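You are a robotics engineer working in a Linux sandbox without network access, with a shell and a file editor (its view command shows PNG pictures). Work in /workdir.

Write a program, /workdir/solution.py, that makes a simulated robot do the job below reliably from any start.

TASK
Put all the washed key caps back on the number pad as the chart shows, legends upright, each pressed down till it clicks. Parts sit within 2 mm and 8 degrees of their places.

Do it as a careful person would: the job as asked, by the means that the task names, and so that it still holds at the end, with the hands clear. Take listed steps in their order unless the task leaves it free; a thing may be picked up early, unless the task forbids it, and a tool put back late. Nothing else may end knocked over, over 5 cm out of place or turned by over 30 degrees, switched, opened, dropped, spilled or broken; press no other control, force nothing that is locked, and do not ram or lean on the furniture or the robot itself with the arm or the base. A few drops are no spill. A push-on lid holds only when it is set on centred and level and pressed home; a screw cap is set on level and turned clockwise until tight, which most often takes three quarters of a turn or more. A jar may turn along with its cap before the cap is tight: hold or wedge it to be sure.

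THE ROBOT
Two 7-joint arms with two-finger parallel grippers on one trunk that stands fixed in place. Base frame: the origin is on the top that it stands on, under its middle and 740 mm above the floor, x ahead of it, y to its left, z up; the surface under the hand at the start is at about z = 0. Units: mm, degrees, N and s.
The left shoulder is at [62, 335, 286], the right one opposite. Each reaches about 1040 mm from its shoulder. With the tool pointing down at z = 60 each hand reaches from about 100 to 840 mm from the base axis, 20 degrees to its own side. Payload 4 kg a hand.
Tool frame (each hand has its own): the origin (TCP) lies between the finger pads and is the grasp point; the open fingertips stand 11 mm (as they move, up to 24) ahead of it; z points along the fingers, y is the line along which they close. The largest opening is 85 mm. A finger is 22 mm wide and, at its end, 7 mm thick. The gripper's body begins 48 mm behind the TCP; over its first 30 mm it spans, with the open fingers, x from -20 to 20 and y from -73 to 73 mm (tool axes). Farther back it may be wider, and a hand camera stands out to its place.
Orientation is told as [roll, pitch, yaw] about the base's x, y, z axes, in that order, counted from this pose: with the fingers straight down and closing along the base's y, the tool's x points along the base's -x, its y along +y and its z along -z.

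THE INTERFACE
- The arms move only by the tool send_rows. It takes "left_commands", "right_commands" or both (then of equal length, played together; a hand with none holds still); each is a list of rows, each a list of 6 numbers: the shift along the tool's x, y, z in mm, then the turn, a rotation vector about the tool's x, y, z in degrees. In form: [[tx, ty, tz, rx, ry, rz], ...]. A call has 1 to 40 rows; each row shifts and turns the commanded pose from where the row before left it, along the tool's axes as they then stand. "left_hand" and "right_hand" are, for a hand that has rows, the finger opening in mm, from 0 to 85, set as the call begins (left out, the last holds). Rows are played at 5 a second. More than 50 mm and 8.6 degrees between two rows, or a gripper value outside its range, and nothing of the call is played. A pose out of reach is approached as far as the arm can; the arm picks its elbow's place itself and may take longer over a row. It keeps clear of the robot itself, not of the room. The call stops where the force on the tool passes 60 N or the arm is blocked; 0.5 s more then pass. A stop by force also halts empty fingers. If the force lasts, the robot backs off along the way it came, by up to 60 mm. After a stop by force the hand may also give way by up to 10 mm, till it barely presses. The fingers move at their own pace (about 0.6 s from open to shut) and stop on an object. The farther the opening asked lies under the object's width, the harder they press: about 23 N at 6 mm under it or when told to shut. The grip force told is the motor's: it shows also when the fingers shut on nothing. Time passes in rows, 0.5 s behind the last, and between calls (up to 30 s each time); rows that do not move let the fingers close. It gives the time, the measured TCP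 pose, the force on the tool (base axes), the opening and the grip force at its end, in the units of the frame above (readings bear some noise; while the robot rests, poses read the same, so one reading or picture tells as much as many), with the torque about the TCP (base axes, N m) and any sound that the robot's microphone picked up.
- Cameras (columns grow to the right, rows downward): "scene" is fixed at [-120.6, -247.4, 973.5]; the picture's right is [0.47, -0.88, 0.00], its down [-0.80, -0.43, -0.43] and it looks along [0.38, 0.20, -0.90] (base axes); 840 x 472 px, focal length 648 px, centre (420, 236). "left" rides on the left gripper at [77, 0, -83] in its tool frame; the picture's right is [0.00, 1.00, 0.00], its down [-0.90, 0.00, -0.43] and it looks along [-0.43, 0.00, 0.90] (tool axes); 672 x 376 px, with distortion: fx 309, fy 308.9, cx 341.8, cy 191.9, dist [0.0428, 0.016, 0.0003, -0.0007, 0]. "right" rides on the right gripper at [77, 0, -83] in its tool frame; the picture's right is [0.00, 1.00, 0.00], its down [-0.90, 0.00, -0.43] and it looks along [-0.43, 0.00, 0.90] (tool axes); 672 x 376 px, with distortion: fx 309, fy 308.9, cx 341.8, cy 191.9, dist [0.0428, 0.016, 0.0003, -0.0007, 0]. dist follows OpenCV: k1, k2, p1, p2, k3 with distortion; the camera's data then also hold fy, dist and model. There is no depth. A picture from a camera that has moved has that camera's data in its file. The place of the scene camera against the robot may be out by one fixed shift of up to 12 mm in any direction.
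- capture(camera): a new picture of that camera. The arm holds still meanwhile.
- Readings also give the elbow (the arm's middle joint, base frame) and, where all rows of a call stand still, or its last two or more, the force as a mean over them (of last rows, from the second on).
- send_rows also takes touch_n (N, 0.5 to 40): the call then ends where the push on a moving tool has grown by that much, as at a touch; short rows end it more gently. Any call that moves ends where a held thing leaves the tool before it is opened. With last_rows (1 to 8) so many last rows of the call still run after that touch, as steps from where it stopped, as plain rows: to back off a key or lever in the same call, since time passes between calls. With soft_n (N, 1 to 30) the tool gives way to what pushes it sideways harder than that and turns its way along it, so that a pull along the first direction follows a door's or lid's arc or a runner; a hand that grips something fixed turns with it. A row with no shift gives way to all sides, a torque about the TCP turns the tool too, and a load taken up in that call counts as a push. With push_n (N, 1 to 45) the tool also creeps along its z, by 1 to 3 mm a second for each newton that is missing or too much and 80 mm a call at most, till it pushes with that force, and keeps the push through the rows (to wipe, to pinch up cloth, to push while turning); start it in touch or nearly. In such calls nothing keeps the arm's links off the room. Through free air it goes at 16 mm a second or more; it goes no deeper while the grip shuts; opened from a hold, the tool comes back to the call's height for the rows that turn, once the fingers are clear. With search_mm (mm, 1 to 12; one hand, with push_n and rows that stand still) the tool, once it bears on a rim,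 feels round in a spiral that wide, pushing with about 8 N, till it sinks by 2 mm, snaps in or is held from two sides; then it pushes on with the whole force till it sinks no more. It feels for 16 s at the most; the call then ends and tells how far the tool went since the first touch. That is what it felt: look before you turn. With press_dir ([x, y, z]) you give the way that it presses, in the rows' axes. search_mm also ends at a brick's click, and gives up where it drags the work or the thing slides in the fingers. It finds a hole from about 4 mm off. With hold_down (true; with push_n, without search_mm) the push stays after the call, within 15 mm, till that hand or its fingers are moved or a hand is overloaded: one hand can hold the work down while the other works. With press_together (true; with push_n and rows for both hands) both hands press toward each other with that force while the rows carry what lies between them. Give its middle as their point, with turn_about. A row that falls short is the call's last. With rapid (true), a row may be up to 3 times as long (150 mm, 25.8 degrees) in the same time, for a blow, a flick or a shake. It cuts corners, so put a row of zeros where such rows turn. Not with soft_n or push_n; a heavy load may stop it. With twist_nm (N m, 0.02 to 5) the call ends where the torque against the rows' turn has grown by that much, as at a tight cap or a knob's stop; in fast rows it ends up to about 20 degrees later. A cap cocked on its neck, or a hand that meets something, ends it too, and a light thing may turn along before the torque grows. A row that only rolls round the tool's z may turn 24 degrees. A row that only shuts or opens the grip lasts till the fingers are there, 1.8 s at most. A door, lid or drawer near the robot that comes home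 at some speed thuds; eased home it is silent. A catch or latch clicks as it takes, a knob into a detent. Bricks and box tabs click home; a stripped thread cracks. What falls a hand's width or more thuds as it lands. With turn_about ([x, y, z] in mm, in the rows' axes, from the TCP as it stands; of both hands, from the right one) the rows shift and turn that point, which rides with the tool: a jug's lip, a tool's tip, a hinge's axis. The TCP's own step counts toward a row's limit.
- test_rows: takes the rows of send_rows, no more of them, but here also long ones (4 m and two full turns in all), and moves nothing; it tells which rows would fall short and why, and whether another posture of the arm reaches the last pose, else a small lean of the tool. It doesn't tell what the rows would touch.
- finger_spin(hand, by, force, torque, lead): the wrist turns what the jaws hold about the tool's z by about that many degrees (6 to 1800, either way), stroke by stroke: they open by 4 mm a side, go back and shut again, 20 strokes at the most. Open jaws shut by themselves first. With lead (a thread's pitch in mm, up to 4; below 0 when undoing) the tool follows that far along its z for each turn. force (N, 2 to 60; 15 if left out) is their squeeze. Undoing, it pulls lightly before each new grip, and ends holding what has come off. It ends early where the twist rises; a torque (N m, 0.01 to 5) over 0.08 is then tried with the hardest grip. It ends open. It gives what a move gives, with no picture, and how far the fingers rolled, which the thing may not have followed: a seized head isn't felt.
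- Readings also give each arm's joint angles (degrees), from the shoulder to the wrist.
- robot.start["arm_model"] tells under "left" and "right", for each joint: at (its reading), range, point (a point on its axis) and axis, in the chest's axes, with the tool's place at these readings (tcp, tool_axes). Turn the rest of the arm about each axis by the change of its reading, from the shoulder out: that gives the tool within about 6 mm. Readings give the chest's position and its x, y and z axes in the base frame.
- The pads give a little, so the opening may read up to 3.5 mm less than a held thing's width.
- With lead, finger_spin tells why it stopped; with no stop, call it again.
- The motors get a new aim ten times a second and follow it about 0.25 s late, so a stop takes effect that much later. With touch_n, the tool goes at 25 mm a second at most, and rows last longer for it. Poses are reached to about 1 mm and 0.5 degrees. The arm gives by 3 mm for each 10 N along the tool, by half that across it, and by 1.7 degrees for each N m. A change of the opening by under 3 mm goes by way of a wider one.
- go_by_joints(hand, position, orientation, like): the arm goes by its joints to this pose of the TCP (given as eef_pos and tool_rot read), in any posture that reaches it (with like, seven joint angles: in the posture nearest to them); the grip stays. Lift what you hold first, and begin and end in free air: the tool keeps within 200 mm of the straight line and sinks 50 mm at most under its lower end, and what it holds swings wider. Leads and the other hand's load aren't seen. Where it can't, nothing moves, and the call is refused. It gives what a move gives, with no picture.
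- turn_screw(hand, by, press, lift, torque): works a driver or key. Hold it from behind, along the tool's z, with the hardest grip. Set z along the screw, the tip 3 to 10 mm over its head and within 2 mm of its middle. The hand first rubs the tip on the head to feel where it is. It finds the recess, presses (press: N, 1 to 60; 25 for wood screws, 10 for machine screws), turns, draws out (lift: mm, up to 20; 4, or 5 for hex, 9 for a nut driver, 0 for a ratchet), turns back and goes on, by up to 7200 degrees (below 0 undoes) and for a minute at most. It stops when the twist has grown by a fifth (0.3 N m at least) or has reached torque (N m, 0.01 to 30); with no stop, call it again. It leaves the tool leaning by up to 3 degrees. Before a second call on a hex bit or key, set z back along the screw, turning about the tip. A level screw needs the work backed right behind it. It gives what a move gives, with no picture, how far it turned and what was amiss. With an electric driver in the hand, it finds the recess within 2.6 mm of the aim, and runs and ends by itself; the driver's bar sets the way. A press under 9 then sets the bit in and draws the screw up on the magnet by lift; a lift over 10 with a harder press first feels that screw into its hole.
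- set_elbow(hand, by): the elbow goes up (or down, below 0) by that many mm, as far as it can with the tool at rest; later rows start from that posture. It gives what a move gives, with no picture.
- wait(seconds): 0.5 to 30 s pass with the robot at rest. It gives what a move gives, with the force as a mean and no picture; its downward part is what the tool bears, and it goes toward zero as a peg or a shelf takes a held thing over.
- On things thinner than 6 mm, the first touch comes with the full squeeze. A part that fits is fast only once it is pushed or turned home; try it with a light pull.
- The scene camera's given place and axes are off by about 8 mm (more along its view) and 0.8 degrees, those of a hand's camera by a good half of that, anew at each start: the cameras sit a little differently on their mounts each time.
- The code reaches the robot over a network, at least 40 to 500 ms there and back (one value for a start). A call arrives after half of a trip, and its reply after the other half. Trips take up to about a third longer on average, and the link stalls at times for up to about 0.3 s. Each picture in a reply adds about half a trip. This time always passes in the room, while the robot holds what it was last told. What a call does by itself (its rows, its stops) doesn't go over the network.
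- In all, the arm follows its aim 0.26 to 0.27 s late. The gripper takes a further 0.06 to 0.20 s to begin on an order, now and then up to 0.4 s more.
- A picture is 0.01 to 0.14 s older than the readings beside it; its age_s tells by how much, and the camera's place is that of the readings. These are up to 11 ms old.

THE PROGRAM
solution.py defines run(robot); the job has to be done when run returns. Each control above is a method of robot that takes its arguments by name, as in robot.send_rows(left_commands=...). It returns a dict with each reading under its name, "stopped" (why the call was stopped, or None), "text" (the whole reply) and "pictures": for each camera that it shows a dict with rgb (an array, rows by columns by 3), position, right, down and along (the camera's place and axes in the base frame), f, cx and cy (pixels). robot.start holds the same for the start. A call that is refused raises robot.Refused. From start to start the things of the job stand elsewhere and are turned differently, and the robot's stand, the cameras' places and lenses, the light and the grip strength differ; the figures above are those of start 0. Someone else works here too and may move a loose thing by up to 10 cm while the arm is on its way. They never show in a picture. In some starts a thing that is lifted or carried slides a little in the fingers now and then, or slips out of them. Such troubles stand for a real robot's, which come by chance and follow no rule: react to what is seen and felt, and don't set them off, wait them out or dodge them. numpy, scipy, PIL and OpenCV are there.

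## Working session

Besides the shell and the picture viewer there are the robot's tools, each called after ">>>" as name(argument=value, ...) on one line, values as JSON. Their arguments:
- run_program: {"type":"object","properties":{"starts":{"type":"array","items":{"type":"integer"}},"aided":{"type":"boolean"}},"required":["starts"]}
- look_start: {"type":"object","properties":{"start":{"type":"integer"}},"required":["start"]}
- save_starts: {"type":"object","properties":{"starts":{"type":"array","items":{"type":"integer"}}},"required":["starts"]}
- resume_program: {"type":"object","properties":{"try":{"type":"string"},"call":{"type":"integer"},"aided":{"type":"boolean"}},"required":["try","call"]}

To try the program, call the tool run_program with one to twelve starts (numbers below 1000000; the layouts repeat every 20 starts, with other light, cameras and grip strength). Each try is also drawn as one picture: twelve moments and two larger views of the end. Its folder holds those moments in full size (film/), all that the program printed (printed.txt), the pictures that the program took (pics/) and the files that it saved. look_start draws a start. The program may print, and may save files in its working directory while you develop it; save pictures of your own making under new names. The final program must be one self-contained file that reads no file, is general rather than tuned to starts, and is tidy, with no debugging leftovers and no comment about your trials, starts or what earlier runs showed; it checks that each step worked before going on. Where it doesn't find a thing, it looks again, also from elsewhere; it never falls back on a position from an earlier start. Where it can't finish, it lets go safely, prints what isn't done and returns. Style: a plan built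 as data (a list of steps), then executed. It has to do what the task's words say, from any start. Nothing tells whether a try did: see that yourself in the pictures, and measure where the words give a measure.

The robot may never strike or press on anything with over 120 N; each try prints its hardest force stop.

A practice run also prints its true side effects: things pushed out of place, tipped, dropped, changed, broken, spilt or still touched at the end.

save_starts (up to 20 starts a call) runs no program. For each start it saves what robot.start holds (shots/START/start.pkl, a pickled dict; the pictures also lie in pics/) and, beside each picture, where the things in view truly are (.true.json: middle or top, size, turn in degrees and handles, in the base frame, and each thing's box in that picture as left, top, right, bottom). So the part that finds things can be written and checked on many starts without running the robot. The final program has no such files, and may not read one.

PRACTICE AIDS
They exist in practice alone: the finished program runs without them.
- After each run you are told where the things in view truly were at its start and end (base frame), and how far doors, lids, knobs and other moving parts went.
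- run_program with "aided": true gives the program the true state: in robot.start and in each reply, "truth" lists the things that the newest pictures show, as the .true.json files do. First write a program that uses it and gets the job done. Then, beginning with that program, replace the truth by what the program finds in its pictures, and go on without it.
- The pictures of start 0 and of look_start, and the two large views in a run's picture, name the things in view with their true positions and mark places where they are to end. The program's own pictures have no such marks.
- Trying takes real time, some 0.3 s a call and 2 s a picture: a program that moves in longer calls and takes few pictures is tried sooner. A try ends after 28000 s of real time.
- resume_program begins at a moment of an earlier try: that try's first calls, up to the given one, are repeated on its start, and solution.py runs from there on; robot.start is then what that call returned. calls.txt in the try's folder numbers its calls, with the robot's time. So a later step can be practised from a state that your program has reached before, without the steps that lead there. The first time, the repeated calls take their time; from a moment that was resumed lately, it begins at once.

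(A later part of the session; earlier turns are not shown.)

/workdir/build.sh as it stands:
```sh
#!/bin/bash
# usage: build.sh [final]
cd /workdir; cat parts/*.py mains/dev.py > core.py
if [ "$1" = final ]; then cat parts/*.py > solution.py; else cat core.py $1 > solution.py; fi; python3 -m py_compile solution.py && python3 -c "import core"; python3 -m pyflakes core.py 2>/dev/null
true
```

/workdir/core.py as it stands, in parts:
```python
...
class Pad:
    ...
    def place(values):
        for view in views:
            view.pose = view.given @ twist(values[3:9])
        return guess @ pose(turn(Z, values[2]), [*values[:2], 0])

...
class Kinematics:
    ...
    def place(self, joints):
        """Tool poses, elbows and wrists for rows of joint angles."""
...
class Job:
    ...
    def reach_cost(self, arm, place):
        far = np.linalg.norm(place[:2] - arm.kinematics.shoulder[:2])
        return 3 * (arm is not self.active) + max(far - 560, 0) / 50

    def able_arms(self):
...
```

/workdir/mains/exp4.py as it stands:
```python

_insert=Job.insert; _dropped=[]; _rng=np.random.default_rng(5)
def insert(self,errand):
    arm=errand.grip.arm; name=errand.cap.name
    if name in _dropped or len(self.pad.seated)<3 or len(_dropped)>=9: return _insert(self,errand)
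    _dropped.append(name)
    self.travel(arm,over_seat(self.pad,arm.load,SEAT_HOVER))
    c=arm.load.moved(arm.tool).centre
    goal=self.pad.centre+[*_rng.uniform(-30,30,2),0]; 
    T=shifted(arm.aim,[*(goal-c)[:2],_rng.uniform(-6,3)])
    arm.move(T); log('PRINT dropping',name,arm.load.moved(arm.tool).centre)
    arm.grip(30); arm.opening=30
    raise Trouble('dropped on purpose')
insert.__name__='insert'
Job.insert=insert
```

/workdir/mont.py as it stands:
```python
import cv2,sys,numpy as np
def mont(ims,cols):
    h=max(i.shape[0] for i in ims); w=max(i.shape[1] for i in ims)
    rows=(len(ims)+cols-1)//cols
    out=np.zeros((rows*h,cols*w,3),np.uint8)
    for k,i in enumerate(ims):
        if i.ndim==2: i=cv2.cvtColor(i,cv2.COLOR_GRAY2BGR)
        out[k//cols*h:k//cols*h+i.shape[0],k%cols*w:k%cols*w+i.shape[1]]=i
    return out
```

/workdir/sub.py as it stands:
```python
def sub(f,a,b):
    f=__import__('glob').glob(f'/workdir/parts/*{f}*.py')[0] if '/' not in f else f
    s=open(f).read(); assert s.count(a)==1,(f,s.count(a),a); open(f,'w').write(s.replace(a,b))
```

```bash
cd /workdir; cat parts/00_head.py parts/05_keys.py parts/55_pad.py parts/75_grip.py; cat ev.sh
```

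```text
"""Put the washed key caps back on the number pad.

Units are mm, degrees and N. Poses are 4 x 4 matrices, in the base frame unless
their name says otherwise. A cap's frame has its origin in the middle of its
bounding box, x to the right of the legend, y up the legend and z out of its top.
"""
import base64
import copy
import heapq
import itertools
import zlib
from collections import deque
from dataclasses import dataclass, field, replace
from functools import cache, cached_property

import cv2
import numpy as np
from scipy.optimize import least_squares
from scipy.spatial.transform import Rotation


# ---------------------------------------------------------------- the chart

@dataclass(frozen=True)
class Key:
    column: float
    row: float          # counted from the back, where the green lamp is
    colour: str = "cream"
    shape: str = "square"


PITCH = 19.05
KEYS = {
    "Num Lock": Key(0, 0, "grey"), "/": Key(1, 0, "grey"),
    "*": Key(2, 0, "grey"), "Back": Key(3, 0, "grey"),
    "7": Key(0, 1), "8": Key(1, 1), "9": Key(2, 1), "-": Key(3, 1, "grey"),
    "4": Key(0, 2), "5": Key(1, 2), "6": Key(2, 2), "+": Key(3, 2, "grey"),
    "1": Key(0, 3), "2": Key(1, 3), "3": Key(2, 3), "Enter": Key(3, 3.5, "blue", "tall"),
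    "0": Key(0.5, 4, shape="wide"), "Del": Key(2, 4),
}



# ---------------------------------------------------------------- the pad

RIM = 5.9           # half the width of a seat's white rim
RIM_HEIGHT = 15.4   # the pad's frame lies on the rims, in the middle of the seats
SEATED = 1.7        # how high over the rims the middle of a cap lies once it has clicked
SEATS = {name: np.array([(key.column - 1.5) * PITCH, (2 - key.row) * PITCH, 0]) for name, key in KEYS.items()}
SHADES = {"cream": 1.0, "grey": 0.6, "blue": 0.2}


def rim_marks(view, placed, names, reach):
    """Measures those outer edges of the seats' rims that stand against the dark plate.

    Also tells which marks should have shown. There are twelve for each seat.
    """
    seat, side, step = grid(range(len(names)), range(4), (-3.5, 0, 3.5)).T
    outward = np.array([X, Y, -X, -Y])[side.astype(int)]
    along = np.cross(Z, outward)
    local = np.array([SEATS[name] for name in names])[seat.astype(int)] + RIM * outward + step[:, None] * along
    points, outward, along = apply(placed, local), outward @ placed[:3, :3].T, along @ placed[:3, :3].T
    pixels, normals, steps, fall = edge_profiles(view, view.gray, points, outward, along, reach)
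    offset, strength = peak_offsets(steps, fall)
    wanted = (np.sum((view.eye - points) * outward, 1) < 0) & view.clear(pixels)
    found = wanted & (strength > max(12, 0.3 * np.percentile(strength, 75)))
    return Marks(view, local, pixels + (offset - view.glow)[:, None] * normals, normals, 1.0 * found), wanted


@dataclass
class Pad:
    """The number pad, and the names of the caps that are on it."""
    pose: np.ndarray
    seated: list = field(default_factory=list)

    @property
    def centre(self):
        return self.pose[:3, 3]

    @property
    def free(self):
        return [name for name in KEYS if name not in self.seated]

    def cap(self, name, height=SEATED):
        """The cap on or over its seat."""
        return Cap(SHAPES[KEYS[name].shape], self.pose @ pose(position=SEATS[name] + height * Z), name)

    def bears(self, cap):
        """Whether the cap sits the right way round in its own seat, clicked or not."""
        own = self.cap(cap.name, SEATED + 1)
        return np.linalg.norm(cap.centre - own.centre) < 3 and turn_between(cap.pose, own.pose) < 15

    def clashes(self, cap):
        """Whether the cap would reach into the pad or into a seated cap."""
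        core = apply(cap.pose, cap.shape.body.corners * (0.6, 0.6, 1))
        return cap.name in self.seated or any(part.distance(core).min() < -2.5 for part in self.boxes())

    def body(self, top=2.5):
        return box(self.pose, (-42.5, -52.5, -RIM_HEIGHT), (42.5, 61.5, top))

    def boxes(self):
        rims, lamp_bar = box(self.pose, (-35, -44, -5), (35, 44, 0)), box(self.pose, (-42.5, 49, -5), (42.5, 61.5, 2.5))
        return [self.body(-2.5), rims, lamp_bar] + [self.cap(name).box() for name in self.seated]

    def patterns(self):
        """How it looks from above, a pixel a mm, at the height of the rims and of the caps' tops."""
        local = np.stack(np.meshgrid(*[np.arange(-70, 70.1)] * 2), -1)
        plate = np.maximum(np.abs(local[..., 0]) - 40, np.abs(local[..., 1] - 4) - 56)
        rims, tops, keys = np.zeros((3, *plate.shape), np.float32)
        for name in self.free:
            rims += np.exp(-((np.abs(local - SEATS[name][:2]).max(-1) - 4.9) / 1.6) ** 2)
        for name in self.seated:
            cap, off = self.cap(name), local - SEATS[name][:2]
            ink = pixel_values(legends()[name], (off - cap.shape.face[0, 0, :2]) * [LEGEND_SCALE, -LEGEND_SCALE])
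            tops += np.all(np.abs(off) < cap.shape.top_half, -1) * (SHADES[KEYS[name].colour] + 0.6 * ink)
            keys += np.all(np.abs(off) < cap.shape.half + 0.5, -1)
        bare = (plate < 0) & (keys == 0)
        rims[(plate > 8) & (plate < 13)] = 0.1
        rims[bare] -= rims.sum() / bare.sum()
        tops[keys > 0] -= tops.sum() / max(keys.sum(), 1)
        share = len(self.seated) / len(KEYS)
        return [(RIM_HEIGHT, rims, 1 - share), (RIM_HEIGHT + SEATED + CAP_TOP, tops, share)]

    def sightings(self, view, radius):
        """For yaws all round: how well the picture shows the pad within the radius of where it was, and its pose."""
        cells = np.stack(np.meshgrid(*[np.arange(-radius - 70, radius + 70.1)] * 2), -1) + self.centre[:2]
        layers = []
        for height, pattern, weight in self.patterns():
            if weight:
                points = at_height(cells, height)
                plan = np.log(np.maximum(view.sample(points), 0) + 10)
                plan[~view.clear(view.project(points))] = np.median(plan)
                layers.append((plan, pattern, weight))
        found = []
        for yaw in range(0, 360, 3):
            spin = cv2.getRotationMatrix2D((70, 70), -yaw, 1)
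            scores = sum(weight * cv2.matchTemplate(plan, cv2.warpAffine(pattern, spin, (141, 141)), cv2.TM_CCOEFF_NORMED)
                         for plan, pattern, weight in layers)
            _, score, _, (i, j) = cv2.minMaxLoc(scores)
            found.append((score, pose(turn(Z, yaw), [*cells[j + 70, i + 70], RIM_HEIGHT])))
        return found

    def spot(self, view, radius):
        """The best of the sightings."""
        return max(self.sightings(view, radius), key=lambda sighting: sighting[0])

    def rim_marks(self, view, reach):
        view = view.behind(self.cap(name).corners(1.12) for name in self.seated)
        return rim_marks(view, self.pose, self.free, reach)

    def marks(self, view, reach):
        """Measures the free seats' rims, and the top edges and the legends of the seated caps."""
        found = [self.rim_marks(view, reach)[0]] if self.free else []
        for cap in map(self.cap, self.seated):
            edges = edge_marks(view, cap.shape, cap.pose, min(reach / 2, 1.5))
            edges.weights *= (edges.local[:, 2] > CAP_TOP - 0.5) * (0.1 if reach > 2 else 0.02)
            legend = legend_marks(view, cap.name, cap.pose)
            legend.weights *= 0.3
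            found += [replace(marks, local=marks.local + SEATS[cap.name] + SEATED * Z) for marks in (edges, legend)]
        return found

    def check(self, views):
        """For each seat that shows: whether it looks as it should, empty or with its cap on and upright."""
        out, good, wanted = {}, 0, 0
        for view in views if self.free else []:
            marks, shown = self.rim_marks(view, 1.5)
            good += ((np.abs(marks.misses(self.pose)) < 0.8) & (marks.weights > 0)).reshape(-1, 12).sum(1)
            wanted += shown.reshape(-1, 12).sum(1)
            out = {name: good[i] > 0.6 * wanted[i] for i, name in enumerate(self.free) if wanted[i] >= 3}
        for name in self.seated:
            match, shown = legend_matches(views, self.cap(name), [(name, 0)])
            if shown > 0.15:
                out[name] = match[0] > 0.6
        return out

    def littered(self, view):
        """The free seats round which something bright hides the dark plate."""
        view = view.behind(self.cap(name).corners(1.12) for name in self.seated)
        light = view.rgb.max(2)
        white = np.percentile(view.sample(apply(self.pose, grid(range(-38, 39), range(-47, 48), (0,)))[None], light), 95)
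        lanes = grid(np.linspace(-PITCH / 2, PITCH / 2, 9), np.linspace(-PITCH / 2, PITCH / 2, 9), (-2.5,))
        lanes = lanes[np.abs(lanes).max(1) > 9]
        pixels = view.project(apply(self.pose, np.array(list(SEATS.values()))[:, None] + lanes))
        bright = np.sum(view.clear(pixels) & (pixel_values(light, pixels) > 0.52 * white), 1)
        return {name for name, count in zip(SEATS, bright) if count > 3 and name in self.free}

    def track(self, views):
        """Fits the pose to the pictures, for the pad stands loose. Tells whether they bear it out."""
        for attempt in range(len(views) + 1):
            start = self.spot(views[attempt - 1], 30)[1] if attempt else self.pose
            start = shifted(start, (RIM_HEIGHT - start[2, 3]) * Z)
            start = turned_towards(start, start[:3, 2], Z, start[:3, 3])
            placed = align(lambda placed, reach: [marks for view in views for marks in Pad(placed, self.seated).marks(view, reach)],
                           start, near_pose(start, (10, 10, 0.25, 0.02, 0.02, 10)), (4, 3, 2, 1.5, 1.5))
            right = list(Pad(placed, self.seated).check(views).values())
            if sum(right) >= max(5, 0.74 * len(right)):
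                self.pose = placed
                return True
        return False


def calibrate_camera(views, pad):
    """From views all round the empty pad: its pose, the error in the camera's given place, and its glow."""
    seats = np.array(list(SEATS.values()))
    by_yaw = zip(*(pad.sightings(view, 35) for view in views))
    spotted = max(by_yaw, key=lambda sightings: sum(score for score, _ in sightings))
    guess = max(spotted, key=lambda found: found[0])[1]
    seen = np.array([view.project(apply(placed, seats)) for view, (_, placed) in zip(views, spotted)])

    def place(values):
        for view in views:
            view.pose = view.given @ twist(values[3:9])
        return guess @ pose(turn(Z, values[2]), [*values[:2], 0])

    def seat_errors(values):
        placed = apply(place([*values, 0, 0, 0]), seats)
        return np.ravel([view.project(placed) for view in views] - seen)

    def rim_errors(values, found):
        placed = place(values)
        return [(marks.misses(placed) + values[9])[marks.weights > 0] for marks in found]

    values = np.append(least_squares(seat_errors, np.zeros(6), loss="soft_l1", f_scale=1.5).x, [0, 0, 0, 0])
    spread = np.array([30, 30, 30, 6, 6, 8, 1, 1, 1, 1])
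    for reach in (5, 4, 3, 2, 1.5, 1.5):
        placed = place(values)
        found = [rim_marks(view, placed, list(KEYS), reach)[0] for view in views]
        values = least_squares(lambda v: np.concatenate(rim_errors(v, found) + [0.3 * v / spread]),
                               values, loss="soft_l1", f_scale=0.3).x
    for view in views:
        view.glow = values[9]
    agreeing = sum(np.sum(np.abs(errors) < 0.8) > 60 for errors in rim_errors(values, found))
    if agreeing < 4 or sum(Pad(place(values)).check(views).values()) < len(KEYS) - 2:
        raise Trouble("the pictures of the pad don't agree")
    return place(values), twist(values[3:9]), values[9]


# ---------------------------------------------------------------- the grips

MOST_LEAN = 62
SEAT_HOVER = 23     # how high over its seat a stem waits while the camera looks
LEAST_DEPTH = 1.5   # a stem that is this far in drops into its seat when it is let go


@dataclass
class Grip:
    arm: Arm
    hold: np.ndarray    # the tool's pose in the cap's frame
    width: float
    opening: float
    up: np.ndarray      # the direction from which the hand comes
    hover: float        # how far away in that direction free air begins
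    straight: bool      # whether the cap can go to its seat this way
    cost: float


def slanted_tips(height):
    """Fingertip poses that point at a cap's y axis from all round, near that height."""
    lean, x, z = grid(np.arange(-180, 180, 7.5), range(-8, 9, 2), range(-6, 7, 2)).T
    return pose(TOOL_DOWN @ turn(Y, lean), np.outer(x, X) + np.outer(z + height, Z))


def covered(tips, half, low, high):
    """For fingertip poses: the area that a finger pad covers of a rectangle in the plane of x and z."""
    points = apply(inverse(tips), grid(np.arange(0.5 - half, half), (0,), np.arange(low + 0.5, high)))
    return np.sum((np.abs(points[..., 0]) < 11) & (points[..., 2] < 0), 1)


def straight_holds(cap):
    """Holds on the top of a cap's sides, which let it go into its seat: widths, fingertip poses and costs."""
    slide, depth = grid((0, -3, 3, -6, 6), (4.5, 3.5)).T
    tips = pose(TOOL_DOWN, np.outer(slide, X) + np.outer(CAP_TOP - depth, Z))
    for quarter in range(4):
        yield 2 * cap.shape.half[1 - quarter % 2], pose(turn(Z, 90 * quarter)) @ tips, np.abs(slide) / 2.5 - 2 * depth


def slanting_holds(cap):
    """Holds on a cap's sides from any direction."""
    tips = slanted_tips(2)
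    area = covered(tips, SKIRT_HALF, SKIRT, CAP_TOP)
    for quarter in range(4):
        yield 2 * cap.shape.half[1 - quarter % 2], pose(turn(Z, 90 * quarter)) @ tips[area >= 25], 150 / area[area >= 25]


def stem_holds(cap):
    """Holds on the stem, for a cap that lies between other things."""
    tips = slanted_tips(-8)
    for quarter in range(4):
        clear = covered(tips, cap.shape.half[quarter % 2] + 1, SKIRT - 1, CAP_TOP) == 0
        area = clear * covered(tips, STEM_HALF, -CAP_TOP, SKIRT)
        yield 2 * STEM_HALF, pose(turn(Z, 90 * quarter)) @ tips[area >= 25], 150 / area[area >= 25]


def rough_holds(cap):
    """Holds across a cap's edges, for a cap that the hand can get at from one side only."""
    lean, slide, depth = grid(range(-60, 61, 10), (0, -3, 3, -6, 6), (6, 3, 1)).T
    tips = pose(TOOL_DOWN @ turn(Y, lean)) @ pose(position=np.outer(slide, X) + np.outer(depth, Z))
    for yaw in range(0, 360, 15):
        level = pose(cap.pose[:3, :3].T @ turn(Z, yaw))
        across = cap.shape.corners @ level[:3, 1]
        middle = pose(position=(across.max() + across.min()) / 2 * Y)
        yield np.ptp(across), level @ middle @ tips, np.abs(slide) / 3 + 6 / depth + np.ptp(across) / 3


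def layings(shape, holds, gap, least=1.2):
    """For each way to rest and each hold: the tool's pose over a surface at the origin, and a cost.

    The fingers stay at least so far above the surface.
    """
    rests = shape.rests[shape.height(shape.rests) < 12]
    rests = pose(rests, np.outer(shape.height(rests), Z))[:, None]
    tools = rests @ holds
    lowest = apply(tools, grid((-11, 11), (-gap / 2 - 7, gap / 2 + 7), (tip_ahead(gap),)))[..., 2].min(-1)
    cost = 0.08 * tilt_of(rests) + (lean_of(tools) / 40) ** 2 + np.maximum(3 - lowest, 0) / 2 + 20 * (tilt_of(rests) > 150)
    camera_low = (tools[..., 2, 0] < -np.sin(np.radians(42)))
    return tools, np.where((lowest > least) & (lean_of(tools) < MOST_LEAN + 2 - least) & ~camera_low, cost, np.inf)


def over_seat(pad, held, height=0.0):
    """The tool's pose that holds the cap's stem so high over its seat. A slight slant is left to the seat."""
    tool = pad.cap(held.name, CAP_TOP).pose @ inverse(held.pose)
    stem = apply(pad.pose, SEATS[held.name][None])[0]
    return shifted(turned_towards(tool, tool[:3, 2], -Z, stem, 2.5), height * Z)


def find_grips(room, pad, cap, kind, upright, boxes, furniture):
    """The grips of one kind on a cap that an arm can take, coming from above or else along its fingers."""
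    straight = kind is straight_holds
    for (width, tips, costs), spare in itertools.product(kind(cap), (7, 4)):
        holds = tips @ pose(position=-tip_ahead(width - 2) * Z)
        lean = lean_of(cap.pose @ holds)
        costs = costs + (lean / 40) ** 2 + (spare < 7) + 2 * (width > 20)
        if not straight:
            costs = costs + layings(cap.shape, holds, width + spare)[1].min(0)
        able = (lean < MOST_LEAN) & np.isfinite(costs)
        if not able.any():
            continue
        holds, costs = holds[able], costs[able]
        fingers = np.minimum(*(room.finger_room(cap.pose @ holds, gap, boxes, furniture) for gap in (width + spare, width)))
        holds, costs = holds[fingers > 0.8], (costs + np.maximum(3 - fingers, 0))[fingers > 0.8]
        tools = cap.pose @ holds
        ups = np.tile(Z, (len(tools), 1)) if upright else -tools[:, :3, 2]
        for arm in room.arms if len(holds) else []:
            left, hovers = room.descent(arm, tools, width + spare, boxes, furniture, ups)
            extra = 0       # for the part of the pad that the fingers will hide, and for the turn on the way there
            if straight:
                seats = np.array([over_seat(pad, replace(cap, pose=inverse(hold)), SEAT_HOVER) for hold in holds])
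                left = np.minimum(left, room.ease(arm, seats, width))
                hidden = np.sum((seats[:, :2, 3] - pad.centre[:2]) * seats[:, :2, 0], 1)
                spin = np.abs(arm.kinematics.solve(seats)[0] - arm.kinematics.solve(tools)[0]).max(1)
                extra = np.maximum(hidden - 10, 0) / 10 + spin / 200
            for hold, up, cost, space, hover in zip(holds, ups, costs + extra, left, hovers):
                if space > 1.5 and arm.calibrated:
                    yield Grip(arm, hold, width, width + spare, up, hover, straight, cost + max(12 - space, 0) / 4)


def find_layings(room, arm, spots, opening, boxes):
    """Tool poses in which the arm can lay its cap on one of the spots, the best first, each with its hover."""
    tools, costs = layings(arm.load.shape, inverse(arm.load.pose)[None], opening, least=-1)
    for tool in tools[np.argsort(costs[:, 0])[:np.isfinite(costs).sum()], 0]:
        spread = (pose(turn(Z, np.arange(0, 360, 15)), spots[:, None]) @ tool).reshape(-1, 4, 4)
        left, hovers = room.descent(arm, spread, opening, boxes, FURNITURE)
        left = np.minimum(left, 10 * room.finger_room(shifted(spread, 2 * Z), opening, boxes, FURNITURE))
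        way = np.linalg.norm(spread[:, :3, 3] - arm.aim[:3, 3], axis=1) + turn_between(arm.aim, spread)
        for i in np.argsort(way / 100 + np.maximum(15 - left, 0) / 3 + np.repeat(np.arange(len(spots)), 24) / 4)[:60]:
            if left[i] > 1:
                yield spread[i], hovers[i]
#!/bin/bash
for r in "$@"; do echo; echo == $r; grep -E 'PRINT|REFUSED|identify|grip |survey |cal |Traceback|Error|STEP (go_on|set_down|put_back|reach_seat)' $r/log.txt | cut -c1-150 | awk '/is on\./{printf "%s%s ", $1,$3; next} /identify/{ if ($4!="None") next; if ($(NF-5)<0.5) {printf "x"; next}} /straight/{next} /SLANT/{printf "(slant %s) ",$6; next} / cal /{next} /go_on/{next} {print}' ; done
```

```bash
cd /workdir; cp -r parts vers/v5; python3 - <<'E'
from sub import sub
sub('80_job','''        far = np.linalg.norm(place[:2] - arm.kinematics.shoulder[:2])
        return 3 * (arm is not self.active) + max(far - 560, 0) / 50
''','''        """Grows for a change of arms, for a long reach, and for one across the front of the robot's stand."""
        far = np.linalg.norm(place[:2] - arm.kinematics.shoulder[:2])
        across = -arm.outward * place[1] - place[0]
        return 3 * (arm is not self.active) + max(far - 560, 0) / 50 + max(across + 40, 0) / 20
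''')
E
./build.sh mains/exp4.py
```

```text
(no output)
```

>>> run_program(starts=[5,11,12])

```text
start 5: the program ran to its end; ended at 3102 s after 1182 calls; force stops 0; side effects: none; picture: runs/020_start5/film.png
truly, at the start (base frame, mm): lock key cap middle [221.0, 166.0, 9.0], turned 31.0 degrees; slash key cap middle [204.0, -402.0, 9.0], turned 107.0 degrees; star key cap middle [305.0, -179.0, 9.0], turned 140.0 degrees; back key cap middle [420.0, 52.0, 9.0], turned -34.0 degrees; seven key cap middle [418.0, 0.0, 9.0], turned -152.0 degrees; eight key cap middle [173.0, -242.0, 9.0], turned -123.0 degrees; nine key cap middle [116.0, -152.0, 9.0], turned -116.0 degrees; minus key cap middle [184.0, -198.0, 9.0], turned -171.0 degrees; four key cap middle [199.0, -62.0, 9.0], turned -176.0 degrees; five key cap middle [410.0, -386.0, 9.0], turned 137.0 degrees; six key cap middle [140.0, -12.0, 9.0], turned -172.0 degrees; plus key cap middle [254.0, -396.0, 9.0], turned -45.0 degrees; one key cap middle [251.0, -179.0, 9.0], turned 178.0 degrees; two key cap middle [165.0, 102.0, 9.0], turned 167.0 degrees; three key cap middle [393.0, -126.0, 9.0], turned 91.0 degrees; enter key cap middle [159.0, -299.0, 9.0], turned -42.0 degrees
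truly, at the end (base frame, mm): lock key cap middle [340.0, -75.0, 17.0], turned -90.0 degrees; slash key cap middle [340.0, -94.0, 17.0], turned -89.0 degrees; star key cap middle [340.0, -113.0, 17.0], turned -90.0 degrees; back key cap middle [340.0, -132.0, 17.0], turned -90.0 degrees; seven key cap middle [321.0, -75.0, 17.0], turned -91.0 degrees; eight key cap middle [321.0, -95.0, 17.0], turned -90.0 degrees; nine key cap middle [321.0, -114.0, 17.0], turned -90.0 degrees; minus key cap middle [321.0, -133.0, 17.0], turned -89.0 degrees; four key cap middle [302.0, -76.0, 17.0], turned -89.0 degrees; five key cap middle [302.0, -95.0, 17.0], turned -90.0 degrees; six key cap middle [302.0, -114.0, 17.0], turned -90.0 degrees; plus key cap middle [302.0, -133.0, 17.0], turned -90.0 degrees; one key cap middle [283.0, -76.0, 17.0], turned -89.0 degrees; two key cap middle [283.0, -95.0, 17.0], turned -90.0 degrees; three key cap middle [283.0, -114.0, 17.0], turned -90.0 degrees; enter key cap middle [274.0, -133.0, 17.0], turned -92.0 degrees
Trouble in the step insert: dropped on purpose.
Trouble in the step insert: dropped on purpose.
These seats don't look right: +, Enter
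Trouble in the step insert: dropped on purpose.
These seats don't look right: +
Trouble in the step insert: dropped on purpose.
These seats don't look right: /, Num Lock
Trouble in the step insert: dropped on purpose.
Trouble in the step insert: dropped on purpose.
These seats don't look right: -, 9
Trouble in the step insert: dropped on purpose.
Trouble in the step insert: dropped on purpose.
These seats don't look right: 1
Trouble in the step insert: dropped on purpose.
These seats don't look right: /, Num Lock
Trouble in the step pick: the fingers met something on their way down.
All caps are on the pad.

start 11: the program ran to its end; ended at 3651 s after 1325 calls; force stops 0; side effects: none; picture: runs/020_start11/film.png
truly, at the start (base frame, mm): lock key cap middle [426.0, 234.0, 9.0], turned -90.0 degrees; slash key cap middle [394.0, -299.0, 9.0], turned 111.0 degrees; star key cap middle [403.0, 53.0, 9.0], turned 179.0 degrees; back key cap middle [393.0, 108.0, 9.0], turned -159.0 degrees; seven key cap middle [72.0, -186.0, 9.0], turned 149.0 degrees; eight key cap middle [163.0, 230.0, 9.0], turned 91.0 degrees; nine key cap middle [70.0, -43.0, 9.0], turned 138.0 degrees; minus key cap middle [210.0, -49.0, 9.0], turned -31.0 degrees; four key cap middle [168.0, -59.0, 9.0], turned -148.0 degrees; five key cap middle [196.0, 24.0, 9.0], turned 0.0 degrees; six key cap middle [160.0, 180.0, 9.0], turned -82.0 degrees; plus key cap middle [418.0, -258.0, 9.0], turned 57.0 degrees; one key cap middle [297.0, -80.0, 9.0], turned -16.0 degrees; two key cap middle [320.0, 268.0, 9.0], turned -54.0 degrees; three key cap middle [253.0, -300.0, 9.0], turned 126.0 degrees; enter key cap middle [401.0, -47.0, 9.0], turned 60.0 degrees
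truly, at the end (base frame, mm): lock key cap middle [342.0, 16.0, 17.0], turned -92.0 degrees; slash key cap middle [341.0, -3.0, 17.0], turned -91.0 degrees; star key cap middle [341.0, -22.0, 17.0], turned -91.0 degrees; back key cap middle [340.0, -41.0, 17.0], turned -92.0 degrees; seven key cap middle [323.0, 16.0, 17.0], turned -91.0 degrees; eight key cap middle [322.0, -3.0, 17.0], turned -92.0 degrees; nine key cap middle [322.0, -22.0, 17.0], turned -91.0 degrees; minus key cap middle [321.0, -41.0, 17.0], turned -91.0 degrees; four key cap middle [304.0, 17.0, 17.0], turned -90.0 degrees; five key cap middle [303.0, -2.0, 17.0], turned -91.0 degrees; six key cap middle [303.0, -21.0, 17.0], turned -92.0 degrees; plus key cap middle [302.0, -40.0, 17.0], turned -91.0 degrees; one key cap middle [285.0, 17.0, 17.0], turned -91.0 degrees; two key cap middle [284.0, -2.0, 17.0], turned -91.0 degrees; three key cap middle [284.0, -21.0, 17.0], turned -91.0 degrees; enter key cap middle [274.0, -40.0, 17.0], turned -92.0 degrees
Trouble in the step insert: dropped on purpose.
Trouble in the step insert: dropped on purpose.
These seats don't look right: +, Enter
Trouble in the step insert: dropped on purpose.
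These seats don't look right: +, 6
Trouble in the step insert: dropped on purpose.
Trouble in the step insert: dropped on purpose.
Trouble in the step insert: dropped on purpose.
These seats don't look right: 9
Trouble in the step insert: dropped on purpose.
These seats don't look right: +, -
Trouble in the step insert: dropped on purpose.
Trouble in the step insert: dropped on purpose.
Trouble in the step pick: the fingers met something on their way down.
Trouble in the step pick: the fingers met something on their way down.
All caps are on the pad.

start 12: the program ran to its end; ended at 3972 s after 1323 calls; force stops 0; side effects: none; picture: runs/020_start12/film.png
truly, at the start (base frame, mm): lock key cap middle [360.0, 162.0, 9.0], turned -127.0 degrees; slash key cap middle [198.0, -73.0, 9.0], turned -58.0 degrees; star key cap middle [404.0, -65.0, 9.0], turned 73.0 degrees; back key cap middle [254.0, 158.0, 9.0], turned -164.0 degrees; seven key cap middle [133.0, -88.0, 9.0], turned 169.0 degrees; eight key cap middle [386.0, 74.0, 9.0], turned -126.0 degrees; nine key cap middle [168.0, -32.0, 9.0], turned 95.0 degrees; minus key cap middle [152.0, -226.0, 9.0], turned 163.0 degrees; four key cap middle [410.0, -241.0, 9.0], turned 16.0 degrees; five key cap middle [170.0, -287.0, 9.0], turned -126.0 degrees; six key cap middle [105.0, 175.0, 9.0], turned -38.0 degrees; plus key cap middle [212.0, -128.0, 9.0], turned 153.0 degrees; one key cap middle [347.0, -371.0, 9.0], turned 97.0 degrees; two key cap middle [404.0, -128.0, 9.0], turned 158.0 degrees; three key cap middle [254.0, -437.0, 9.0], turned -133.0 degrees; enter key cap middle [422.0, -381.0, 9.0], turned 107.0 degrees
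truly, at the end (base frame, mm): lock key cap middle [329.0, -78.0, 17.0], turned -91.0 degrees; slash key cap middle [329.0, -97.0, 17.0], turned -90.0 degrees; star key cap middle [329.0, -116.0, 17.0], turned -90.0 degrees; back key cap middle [329.0, -135.0, 17.0], turned -91.0 degrees; seven key cap middle [310.0, -78.0, 17.0], turned -90.0 degrees; eight key cap middle [310.0, -97.0, 17.0], turned -91.0 degrees; nine key cap middle [310.0, -116.0, 17.0], turned -90.0 degrees; minus key cap middle [310.0, -135.0, 17.0], turned -90.0 degrees; four key cap middle [291.0, -78.0, 17.0], turned -90.0 degrees; five key cap middle [291.0, -97.0, 17.0], turned -91.0 degrees; six key cap middle [291.0, -116.0, 17.0], turned -90.0 degrees; plus key cap middle [291.0, -135.0, 17.0], turned -91.0 degrees; one key cap middle [272.0, -78.0, 17.0], turned -90.0 degrees; two key cap middle [272.0, -97.0, 17.0], turned -90.0 degrees; three key cap middle [272.0, -116.0, 17.0], turned -91.0 degrees; enter key cap middle [262.0, -135.0, 17.0], turned -93.0 degrees
Trouble in the step insert: dropped on purpose.
These seats don't look right: 4, 5, 7, 8
Trouble in the step insert: dropped on purpose.
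These seats don't look right: +, Enter
Trouble in the step insert: dropped on purpose.
These seats don't look right: -
Trouble in the step insert: dropped on purpose.
These seats don't look right: *, 9
Trouble in the step insert: dropped on purpose.
These seats don't look right: 4, 7
Trouble in the step insert: dropped on purpose.
These seats don't look right: 1, 2, 4, 5
Trouble in the step insert: dropped on purpose.
Trouble in the step insert: dropped on purpose.
These seats don't look right: 2
There is no room yet to grip the cap 2.
These seats don't look right: 2
There is no room yet to grip the cap 2.
Trouble in the step insert: dropped on purpose.
These seats don't look right: 2
There is no room yet to grip the cap 2.
These seats don't look right: 1, 2
Trouble in the step insert: the stem doesn't go into its seat.
These seats don't look right: 2
There is no room yet to grip the cap 2.
These seats don't look right: 1, 2
There is no room yet to grip the cap 2.
There is no room yet to grip the cap 2.
Trouble in the step insert: the stem doesn't go into its seat.
These seats don't look right: 2
Trouble in the step insert: the cap isn't where it was.
All caps are on the pad.
```

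```bash
cd /workdir; ./ev.sh runs/020_start12 | tail -80
```

```text
== runs/020_start12
[107] STEP survey #52
[182]  survey 2 19 [(102, 180, 1.0), (362, 166, 1.0), (258, 164, 1.0), (396, 146, 1.0), (422, 136, 1.0), (384, 78, 1.0), (116, 78, 1.0), (162, -32, 1.
[230]6 [276]Num [318]Back (slant 37) [385] PRINT dropping 0 [318.45 -90.98  45.4 ]
[386] PRINT Trouble in the step insert: dropped on purpose.
[392] PRINT These seats don't look right: 4, 5, 7, 8
(slant 23) [455]0 x[504] PRINT dropping 8 [ 286.91 -135.67   44.6 ]
[505] PRINT Trouble in the step insert: dropped on purpose.
[513] PRINT These seats don't look right: +, Enter
[540]8 x[578] PRINT dropping Del [ 294.25 -135.25   41.9 ]
[579] PRINT Trouble in the step insert: dropped on purpose.
[585] PRINT These seats don't look right: -
[606]  identify 4 None square [ 318.6 -137.9   24.4] tilt 180.0 m 0.00 sh 0.80 st 0.51 sc 22.5 5.0s
(slant 30) [648]  identify 4 None square [269.5  27.4  22. ] tilt 180.0 m 0.00 sh 0.78 st 0.50 sc 23.0 5.7s
(slant 23) (slant 23) (slant 8) [738]   REFUSED go_by_joints it found no way there; nothing moved
(slant 30) [819]Del x[859] PRINT dropping 9 [329.15 -98.93  42.8 ]
[860] PRINT Trouble in the step insert: dropped on purpose.
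[867] PRINT These seats don't look right: *, 9
(slant 29) (slant 15) [966]9 x[1006] PRINT dropping * [295.65 -79.99  49.2 ]
[1007] PRINT Trouble in the step insert: dropped on purpose.
[1015] PRINT These seats don't look right: 4, 7
(slant 25) [1082]* x[1116] PRINT dropping / [ 319.6  -114.17   46.1 ]
[1117] PRINT Trouble in the step insert: dropped on purpose.
[1124] PRINT These seats don't look right: 1, 2, 4, 5
[1145]  identify 4 None square [289.  -91.3  24.2] tilt 165.1 m 0.00 sh 0.66 st 0.46 sc 17.2 6.6s
(slant 19) [1194]  identify 4 None square [269.9  27.8  22. ] tilt 180.0 m 0.00 sh 0.73 st 0.53 sc 20.3 5.7s
(slant 23) (slant 29) [1323]/ x[1371] PRINT dropping 7 [ 310.64 -135.99   45.9 ]
[1372] PRINT Trouble in the step insert: dropped on purpose.
x[1421] PRINT dropping 2 [285.39 -85.75  42.  ]
[1422] PRINT Trouble in the step insert: dropped on purpose.
[1431] PRINT These seats don't look right: 2
[1492] PRINT There is no room yet to grip the cap 2.
[1515] PRINT These seats don't look right: 2
[1580] PRINT There is no room yet to grip the cap 2.
x[1639] PRINT dropping + [309.5  -86.14  43.8 ]
[1640] PRINT Trouble in the step insert: dropped on purpose.
[1647] PRINT These seats don't look right: 2
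[1702] PRINT There is no room yet to grip the cap 2.
[1724] PRINT These seats don't look right: 1, 2
xxx[1845]- (slant 7) [1942]4 [2012] PRINT Trouble in the step insert: the stem doesn't go into its seat.
[2030] PRINT These seats don't look right: 2
[2085] PRINT There is no room yet to grip the cap 2.
[2109] PRINT These seats don't look right: 1, 2
[2174] PRINT There is no room yet to grip the cap 2.
[2246] PRINT There is no room yet to grip the cap 2.
[2316] PRINT Trouble in the step insert: the stem doesn't go into its seat.
[2332] PRINT These seats don't look right: 2
(slant 30) (slant 23) [2456]2 [2502]5 [2549] PRINT Trouble in the step insert: the cap isn't where it was.
[2604]Enter [2653]1 (slant 30) [2738]3 [2747] STEP survey #1163
[2815]  survey 2 21 [(350, -180, 1.0), (308, -44, 1.0), (52, -508, 0.75), (198, 200, 0.5), (480, 186, 0.62), (134, -508, 0.71), (338, 214, 0.62), (404
[2836]  identify 4 None square [ 352.9 -179.5    9. ] tilt 180.0 m 0.00 sh 0.74 st 0.49 sc 21.0 2.4s
(slant 22) (slant 14) [2934]7 [2953]  identify 4 None square [312.8 -42.    8.8] tilt 96.8 m 0.34 sh 0.67 st 0.54 sc 16.0 1.7s
(slant 7) (slant 15) [3031]+ [3038] STEP set_down #1321
[3040] PRINT All caps are on the pad.
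```

View /workdir/runs/020_start12/film.png

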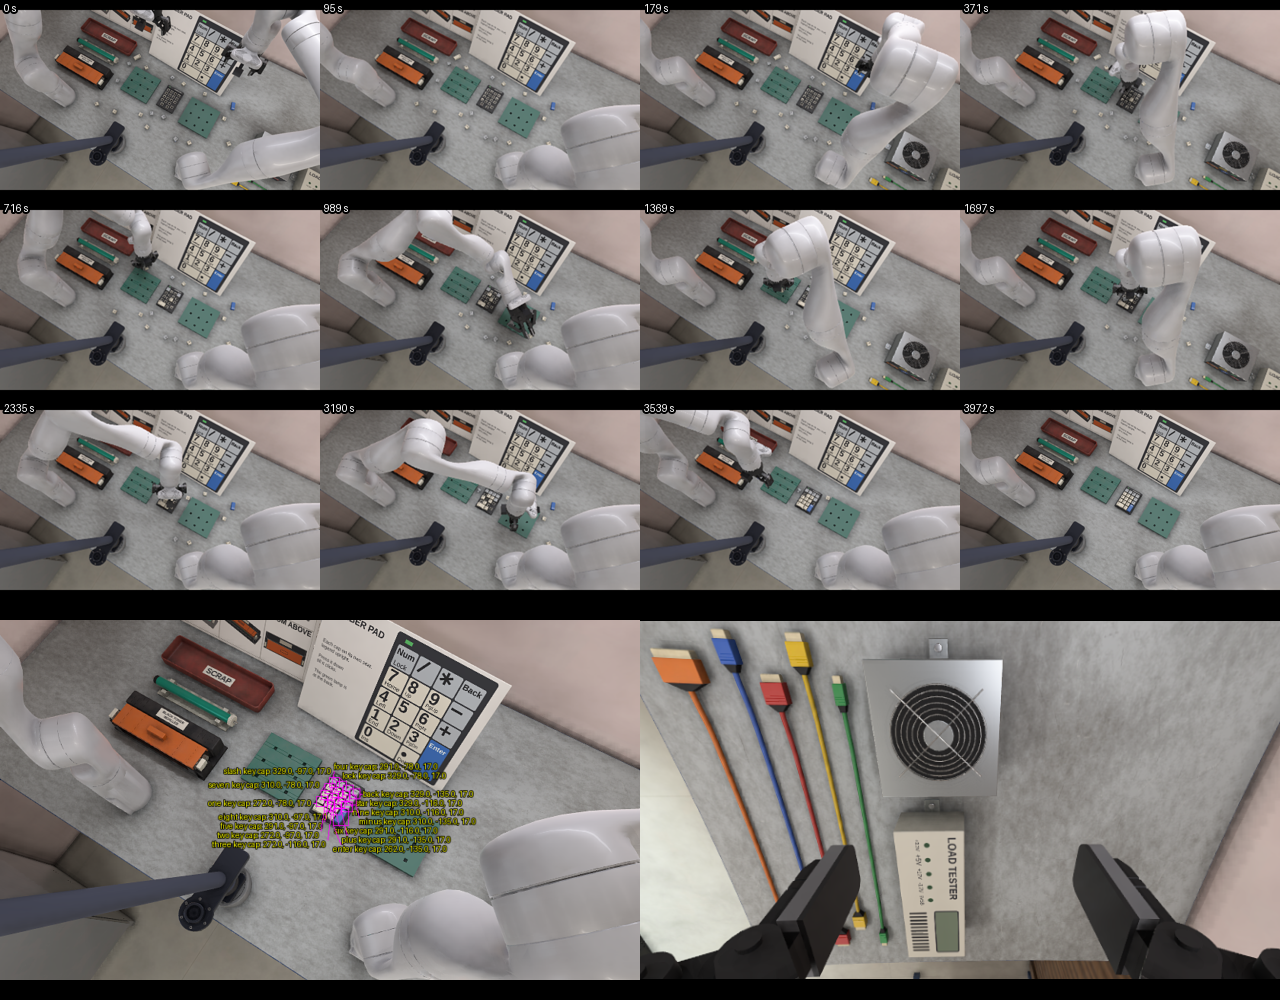

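```bash
cd /workdir; awk '/^\[(14[2-9][0-9]|15[0-9][0-9])\]/' runs/020_start12/log.txt | grep -vE '^\[[0-9]+\]   #' | cut -c1-200; cat t30.py; cat ld.py
```

```text
[1421] PRINT dropping 2 [285.39 -85.75  42.  ]
[1422] PRINT Trouble in the step insert: dropped on purpose.
[1422] STEP check_pad #726
[1425]  track True [-0.2 -0.2 -0.2 -0.  -0.  -0. ] 17/18 ['2'] 0.3s
[1431]  track True [ 0.3 -0.1 -0.   0.  -0.  -0. ] 17/18 ['2'] 0.3s
[1431] PRINT These seats don't look right: 2
[1431] STEP examine #731 (array([281., -99.,  23.]), None)
[1456]  identify 3 2 square [282.1 -94.5  21.9] tilt 61.4 m 0.91 sh 0.66 st 0.48 sc 18.5 11.8s
[1492] PRINT There is no room yet to grip the cap 2.
[1492] STEP check_pad #737 True
[1509]  track True [ 0.1  0.2  0.1  0.   0.  -0.2] 17/18 ['2'] 0.3s
[1515]  track True [-0.2  0.1  0.  -0.   0.   0.2] 17/18 ['2'] 0.3s
[1515] PRINT These seats don't look right: 2
[1515] STEP examine #741 (array([280., -99.,  23.]), None)
[1544]  identify 3 2 square [281.9 -94.5  22. ] tilt 61.4 m 0.92 sh 0.66 st 0.47 sc 18.7 12.6s
[1580] PRINT There is no room yet to grip the cap 2.
[1580] STEP examine #747 (array([ 404., -128.,    9.]), '2')
from ld import *
from mc import scene
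ims=[]
for a in sys.argv[1:]:
    run,x,y,k=a.split(':'); run=glob.glob('runs/'+run)[0]
    K=[q for q in load(run,['identify']) if np.linalg.norm(q[3].centre[:2]-[float(x),float(y)])<5]
    _,n,views,cap,place,pad=K[int(k)]; job=scene(run)
    for v in views[:3]:
        im,o=crop(v,cap.centre,90,2.4)
        for b in [*job.mats,pad.body(-2.5)]:
            c=b.corners(); top=c[[1,3,7,5]]
            pts=np.vstack([np.linspace(top[i],top[(i+1)%4],20) for i in range(4)])
            cv2.polylines(im,[np.int32((v.project(pts)-o)*2.4)],True,(0,255,255),1)
        ims.append(im)
    ims+=[np.zeros((2,2,3),np.uint8)]*(-len(ims)%3)
    print(n,[(m.pose[:2,3].round(1),m.half.round(1)) for m in job.mats])
cv2.imwrite('v/a.png',mont(ims,3))
import pickle,numpy as np,cv2,glob,time,sys
from core import *
from mont import mont
def mkview(d):
    v=View.__new__(View); v.__dict__.update({k:x for k,x in d.items() if k!='png'}); v.rgb=cv2.imdecode(d['png'],-1).astype(np.float32); v.gray=v.rgb.mean(2); v.covered=np.zeros(v.gray.shape,np.uint8); v.glow=0.
    return v.behind(apply(v.tool,finger_hulls(v.gap)))
def load_old(run,tags=None):
    return [(k[0],[mkview(d) for d in k[1]],*k[2:]) for k in pickle.load(open(f'{run}/log.pkl','rb')) if tags is None or k[0] in tags]
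import functools
@functools.cache
def picmap(run):
    caps=[int(l.split()[0]) for l in open(f'{run}/calls.txt') if 'capture' in l]
    files=sorted((f for f in glob.glob(f'{run}/pics/*.png') if not f.split('/')[-1].startswith('000')),key=lambda f:int(f.split('/')[-1].split('_')[0]))
    assert len(caps)==len(files),(len(caps),len(files))
    return dict(zip(caps,files))
def unpack(run,x):
    if isinstance(x,tuple) and isinstance(x[0],str):
        if x[0]=='view':
            v=View.__new__(View); v.__dict__.update(x[1]); v.rgb=cv2.imread(picmap(run)[v.n])[...,::-1].astype(np.float32); v.gray=v.rgb.mean(2); v.covered=cv2.imdecode(x[2],-1); return v
        if x[0]=='cap': return Cap(SHAPES[x[1]],*x[2:]) if len(x)==8 else Cap(SHAPES[x[1]],*x[2:6],0,x[6])
        if x[0]=='pad': return Pad(*x[1:])
    return [unpack(run,y) for y in x] if isinstance(x,list) else x
def load(run,tags=None,lo=0,hi=1e9):
    for k in pickle.load(open(f'{run}/log.pkl','rb')):
        if (tags is None or k[0] in tags) and lo<=k[1]<=hi: yield (k[0],k[1],*unpack(run,list(k[2:])))
def crop(v,p,r=40,z=3):
    u=v.project(np.array(p,float)); im=cv2.getRectSubPix(v.rgb,(2*r,2*r),(float(round(u[0])-0.5),float(round(u[1])-0.5)))
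    return np.clip(cv2.resize(im,None,fx=z,fy=z,interpolation=cv2.INTER_CUBIC),0,255).astype(np.uint8)[:,:,::-1].copy(), np.round(u)-r
RUNS=['runs/007_start22','runs/007_start29','runs/008_start24','runs/008_start26','runs/008_start27','runs/008_start33','runs/008_start36']
def draw(v,cap,r=36,z=4,at=None,label=''):
    shape,cap=cap.shape,cap.pose
    im,o=crop(v,cap[:3,3] if at is None else at,r,z)
    sh=shape.visible(apply(inverse(cap),v.eye[None])[0])
    px=v.project(apply(cap,shape.points[sh]))
    for p,c in zip(px,v.clear(px)): cv2.circle(im,tuple(np.round(((p-o)+0.5)*z-0.5).astype(int)),1,(0,0,255) if c else (255,0,0),-1)
    cv2.putText(im,label,(2,12),0,0.45,(0,255,255),1)
    return im
NAMES=dict(lock='Num Lock',slash='/',star='*',back='Back',seven='7',eight='8',nine='9',minus='-',four='4',five='5',six='6',plus='+',one='1',two='2',three='3',enter='Enter',zero='0',point='Del')
def name_of(t): return NAMES.get(t['name'].split()[0])
class Fake:
    Refused=Exception
    def __init__(s,n): s.start=pickle.load(open(f'shots/{n}/start.pkl','rb'))
def fake_job(n):
    job=Job(Fake(n))
    for arm in job.arms:
        arm.aim=tool_down([320,arm.outward*600,330],arm.outward*90); j,m=arm.kinematics.solve(arm.aim[None]); assert m[0]>5,m
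        arm.reading=dict(arm.reading); arm.reading[arm.side+'_elbow']=arm.kinematics.place(j)[1][0]; arm.reading[arm.side+'_joint angles']=j[0]; arm.note_spine(); arm.calibrated=True
    job.active=job.arms[1]
    return job
```

```bash
cd /workdir; python3 t30.py 020_start12:282:-94.5:0 020_start12:282:-94.5:3; cat mc.py
```

```text
737 [(array([295.,  50.]), array([75. , 70. ,  6.5])), (array([ 296., -269.]), array([74. , 69. ,  6.5]))]
917 [(array([295.,  50.]), array([75. , 70. ,  6.5])), (array([ 296., -269.]), array([74. , 69. ,  6.5]))]
from ld import *
import os,re
np.set_printoptions(suppress=True,precision=1,linewidth=200)
def scene(run):
    n=int(re.search(r'start(\d+)',run)[1])%20
    f=f'v/scene_{os.path.basename(run)}.pkl'
    if not os.path.exists(f):
        _,_,views,pad=next(load(run,['survey'])); mats,spots=find_mats(views)
        F=next(load(run,['floor']))
        pickle.dump((pad.pose,mats,spots,F[2]),open(f,'wb'))
    P,mats,spots,floor=pickle.load(open(f,'rb'))
    job=fake_job(n); job.pad=Pad(P); job.mats,job.spots=mats,spots; job.room.chart_line=P[0,3]+110
    job.floor0=np.unpackbits(floor)[:380*700].reshape(380,700)>0
    return job
def sample(job,rng):
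    while True:
        job.pad.seated=list(rng.permutation(list(KEYS))[:rng.integers(0,18)])
        shape=SHAPES['wide' if rng.random()<0.11 else 'square']
        k=rng.choice([1,2,3,4,5,7,9],p=[.3,.05,.15,.05,.15,.15,.15])
        R=turn(Z,rng.uniform(0,360))@shape.rests[k]
        if shape.height(R)>12: continue
        p=np.array([rng.uniform(0,500),rng.uniform(-380,380),0])
        if rng.random()<0.15: p=np.array([rng.uniform(20,110),rng.uniform(-90,90),0])
        if rng.random()<0.25: p[:2]=job.pad.centre[:2]+rng.uniform(-75,75,2)
        solids=[*job.pad.boxes(),*job.mats]
        pts=shape.points
        for h in (0,13,15.4,26.1):
            T=pose(R,p+(h+shape.height(R))*Z); q=apply(T,pts)
            d=min(b.distance(q).min() for b in solids)
            if d>-0.3: break
        else: continue
        under=np.array([*p[:2],h-0.5])
        if h and not any(b.distance(under)<0.1 for b in solids): continue
        if not cell_values(job.floor0,q).all() or min(t.distance(q).min() for t in job.room.stand)<0: continue
        job.room.set_floor(job.floor0)
        near=min([job.room.distance(q).min()]+[b.distance(q[q[:,2]>h+1]).min() for b in solids if b.pose[2,3]+b.half[2]>h+1])
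        if near>25: continue
        return Cap(shape,T),h,near
if __name__=='__main__':
    rng=np.random.default_rng(int(sys.argv[1]))
    runs=sorted(glob.glob('runs/017_start*')); jobs=[scene(r) for r in runs]
    out=[]
    for i in range(int(sys.argv[2])):
        j=i%len(jobs); job=jobs[j]; cap,h,near=sample(job,rng); job.room.add_floor(cap.box(),18)
        e=Errand(cap.centre,cap=cap); boxes=job.clutter(e); t=time.time(); res=None
        for f,kind in itertools.product((100,55,25),itertools.product((slanting_holds,stem_holds),(True,False))):
            G=list(find_grips(job.room,job.pad,cap,*kind,boxes,f))
            if G: g=min(G,key=lambda g:g.cost); res=(f,kind[0].__name__,kind[1],g.width); break
        print(runs[j][-2:],cap.shape.name,cap.centre,'h',h,'tilt',round(tilt_of(cap.pose)),'near',round(near,1),'seated',len(job.pad.seated),res,round(time.time()-t,1),flush=True)
        out.append((runs[j],cap.shape.name,cap.pose,list(job.pad.seated),res))
    pickle.dump(out,open(f'v/mc{sys.argv[1]}.pkl','wb'))
```

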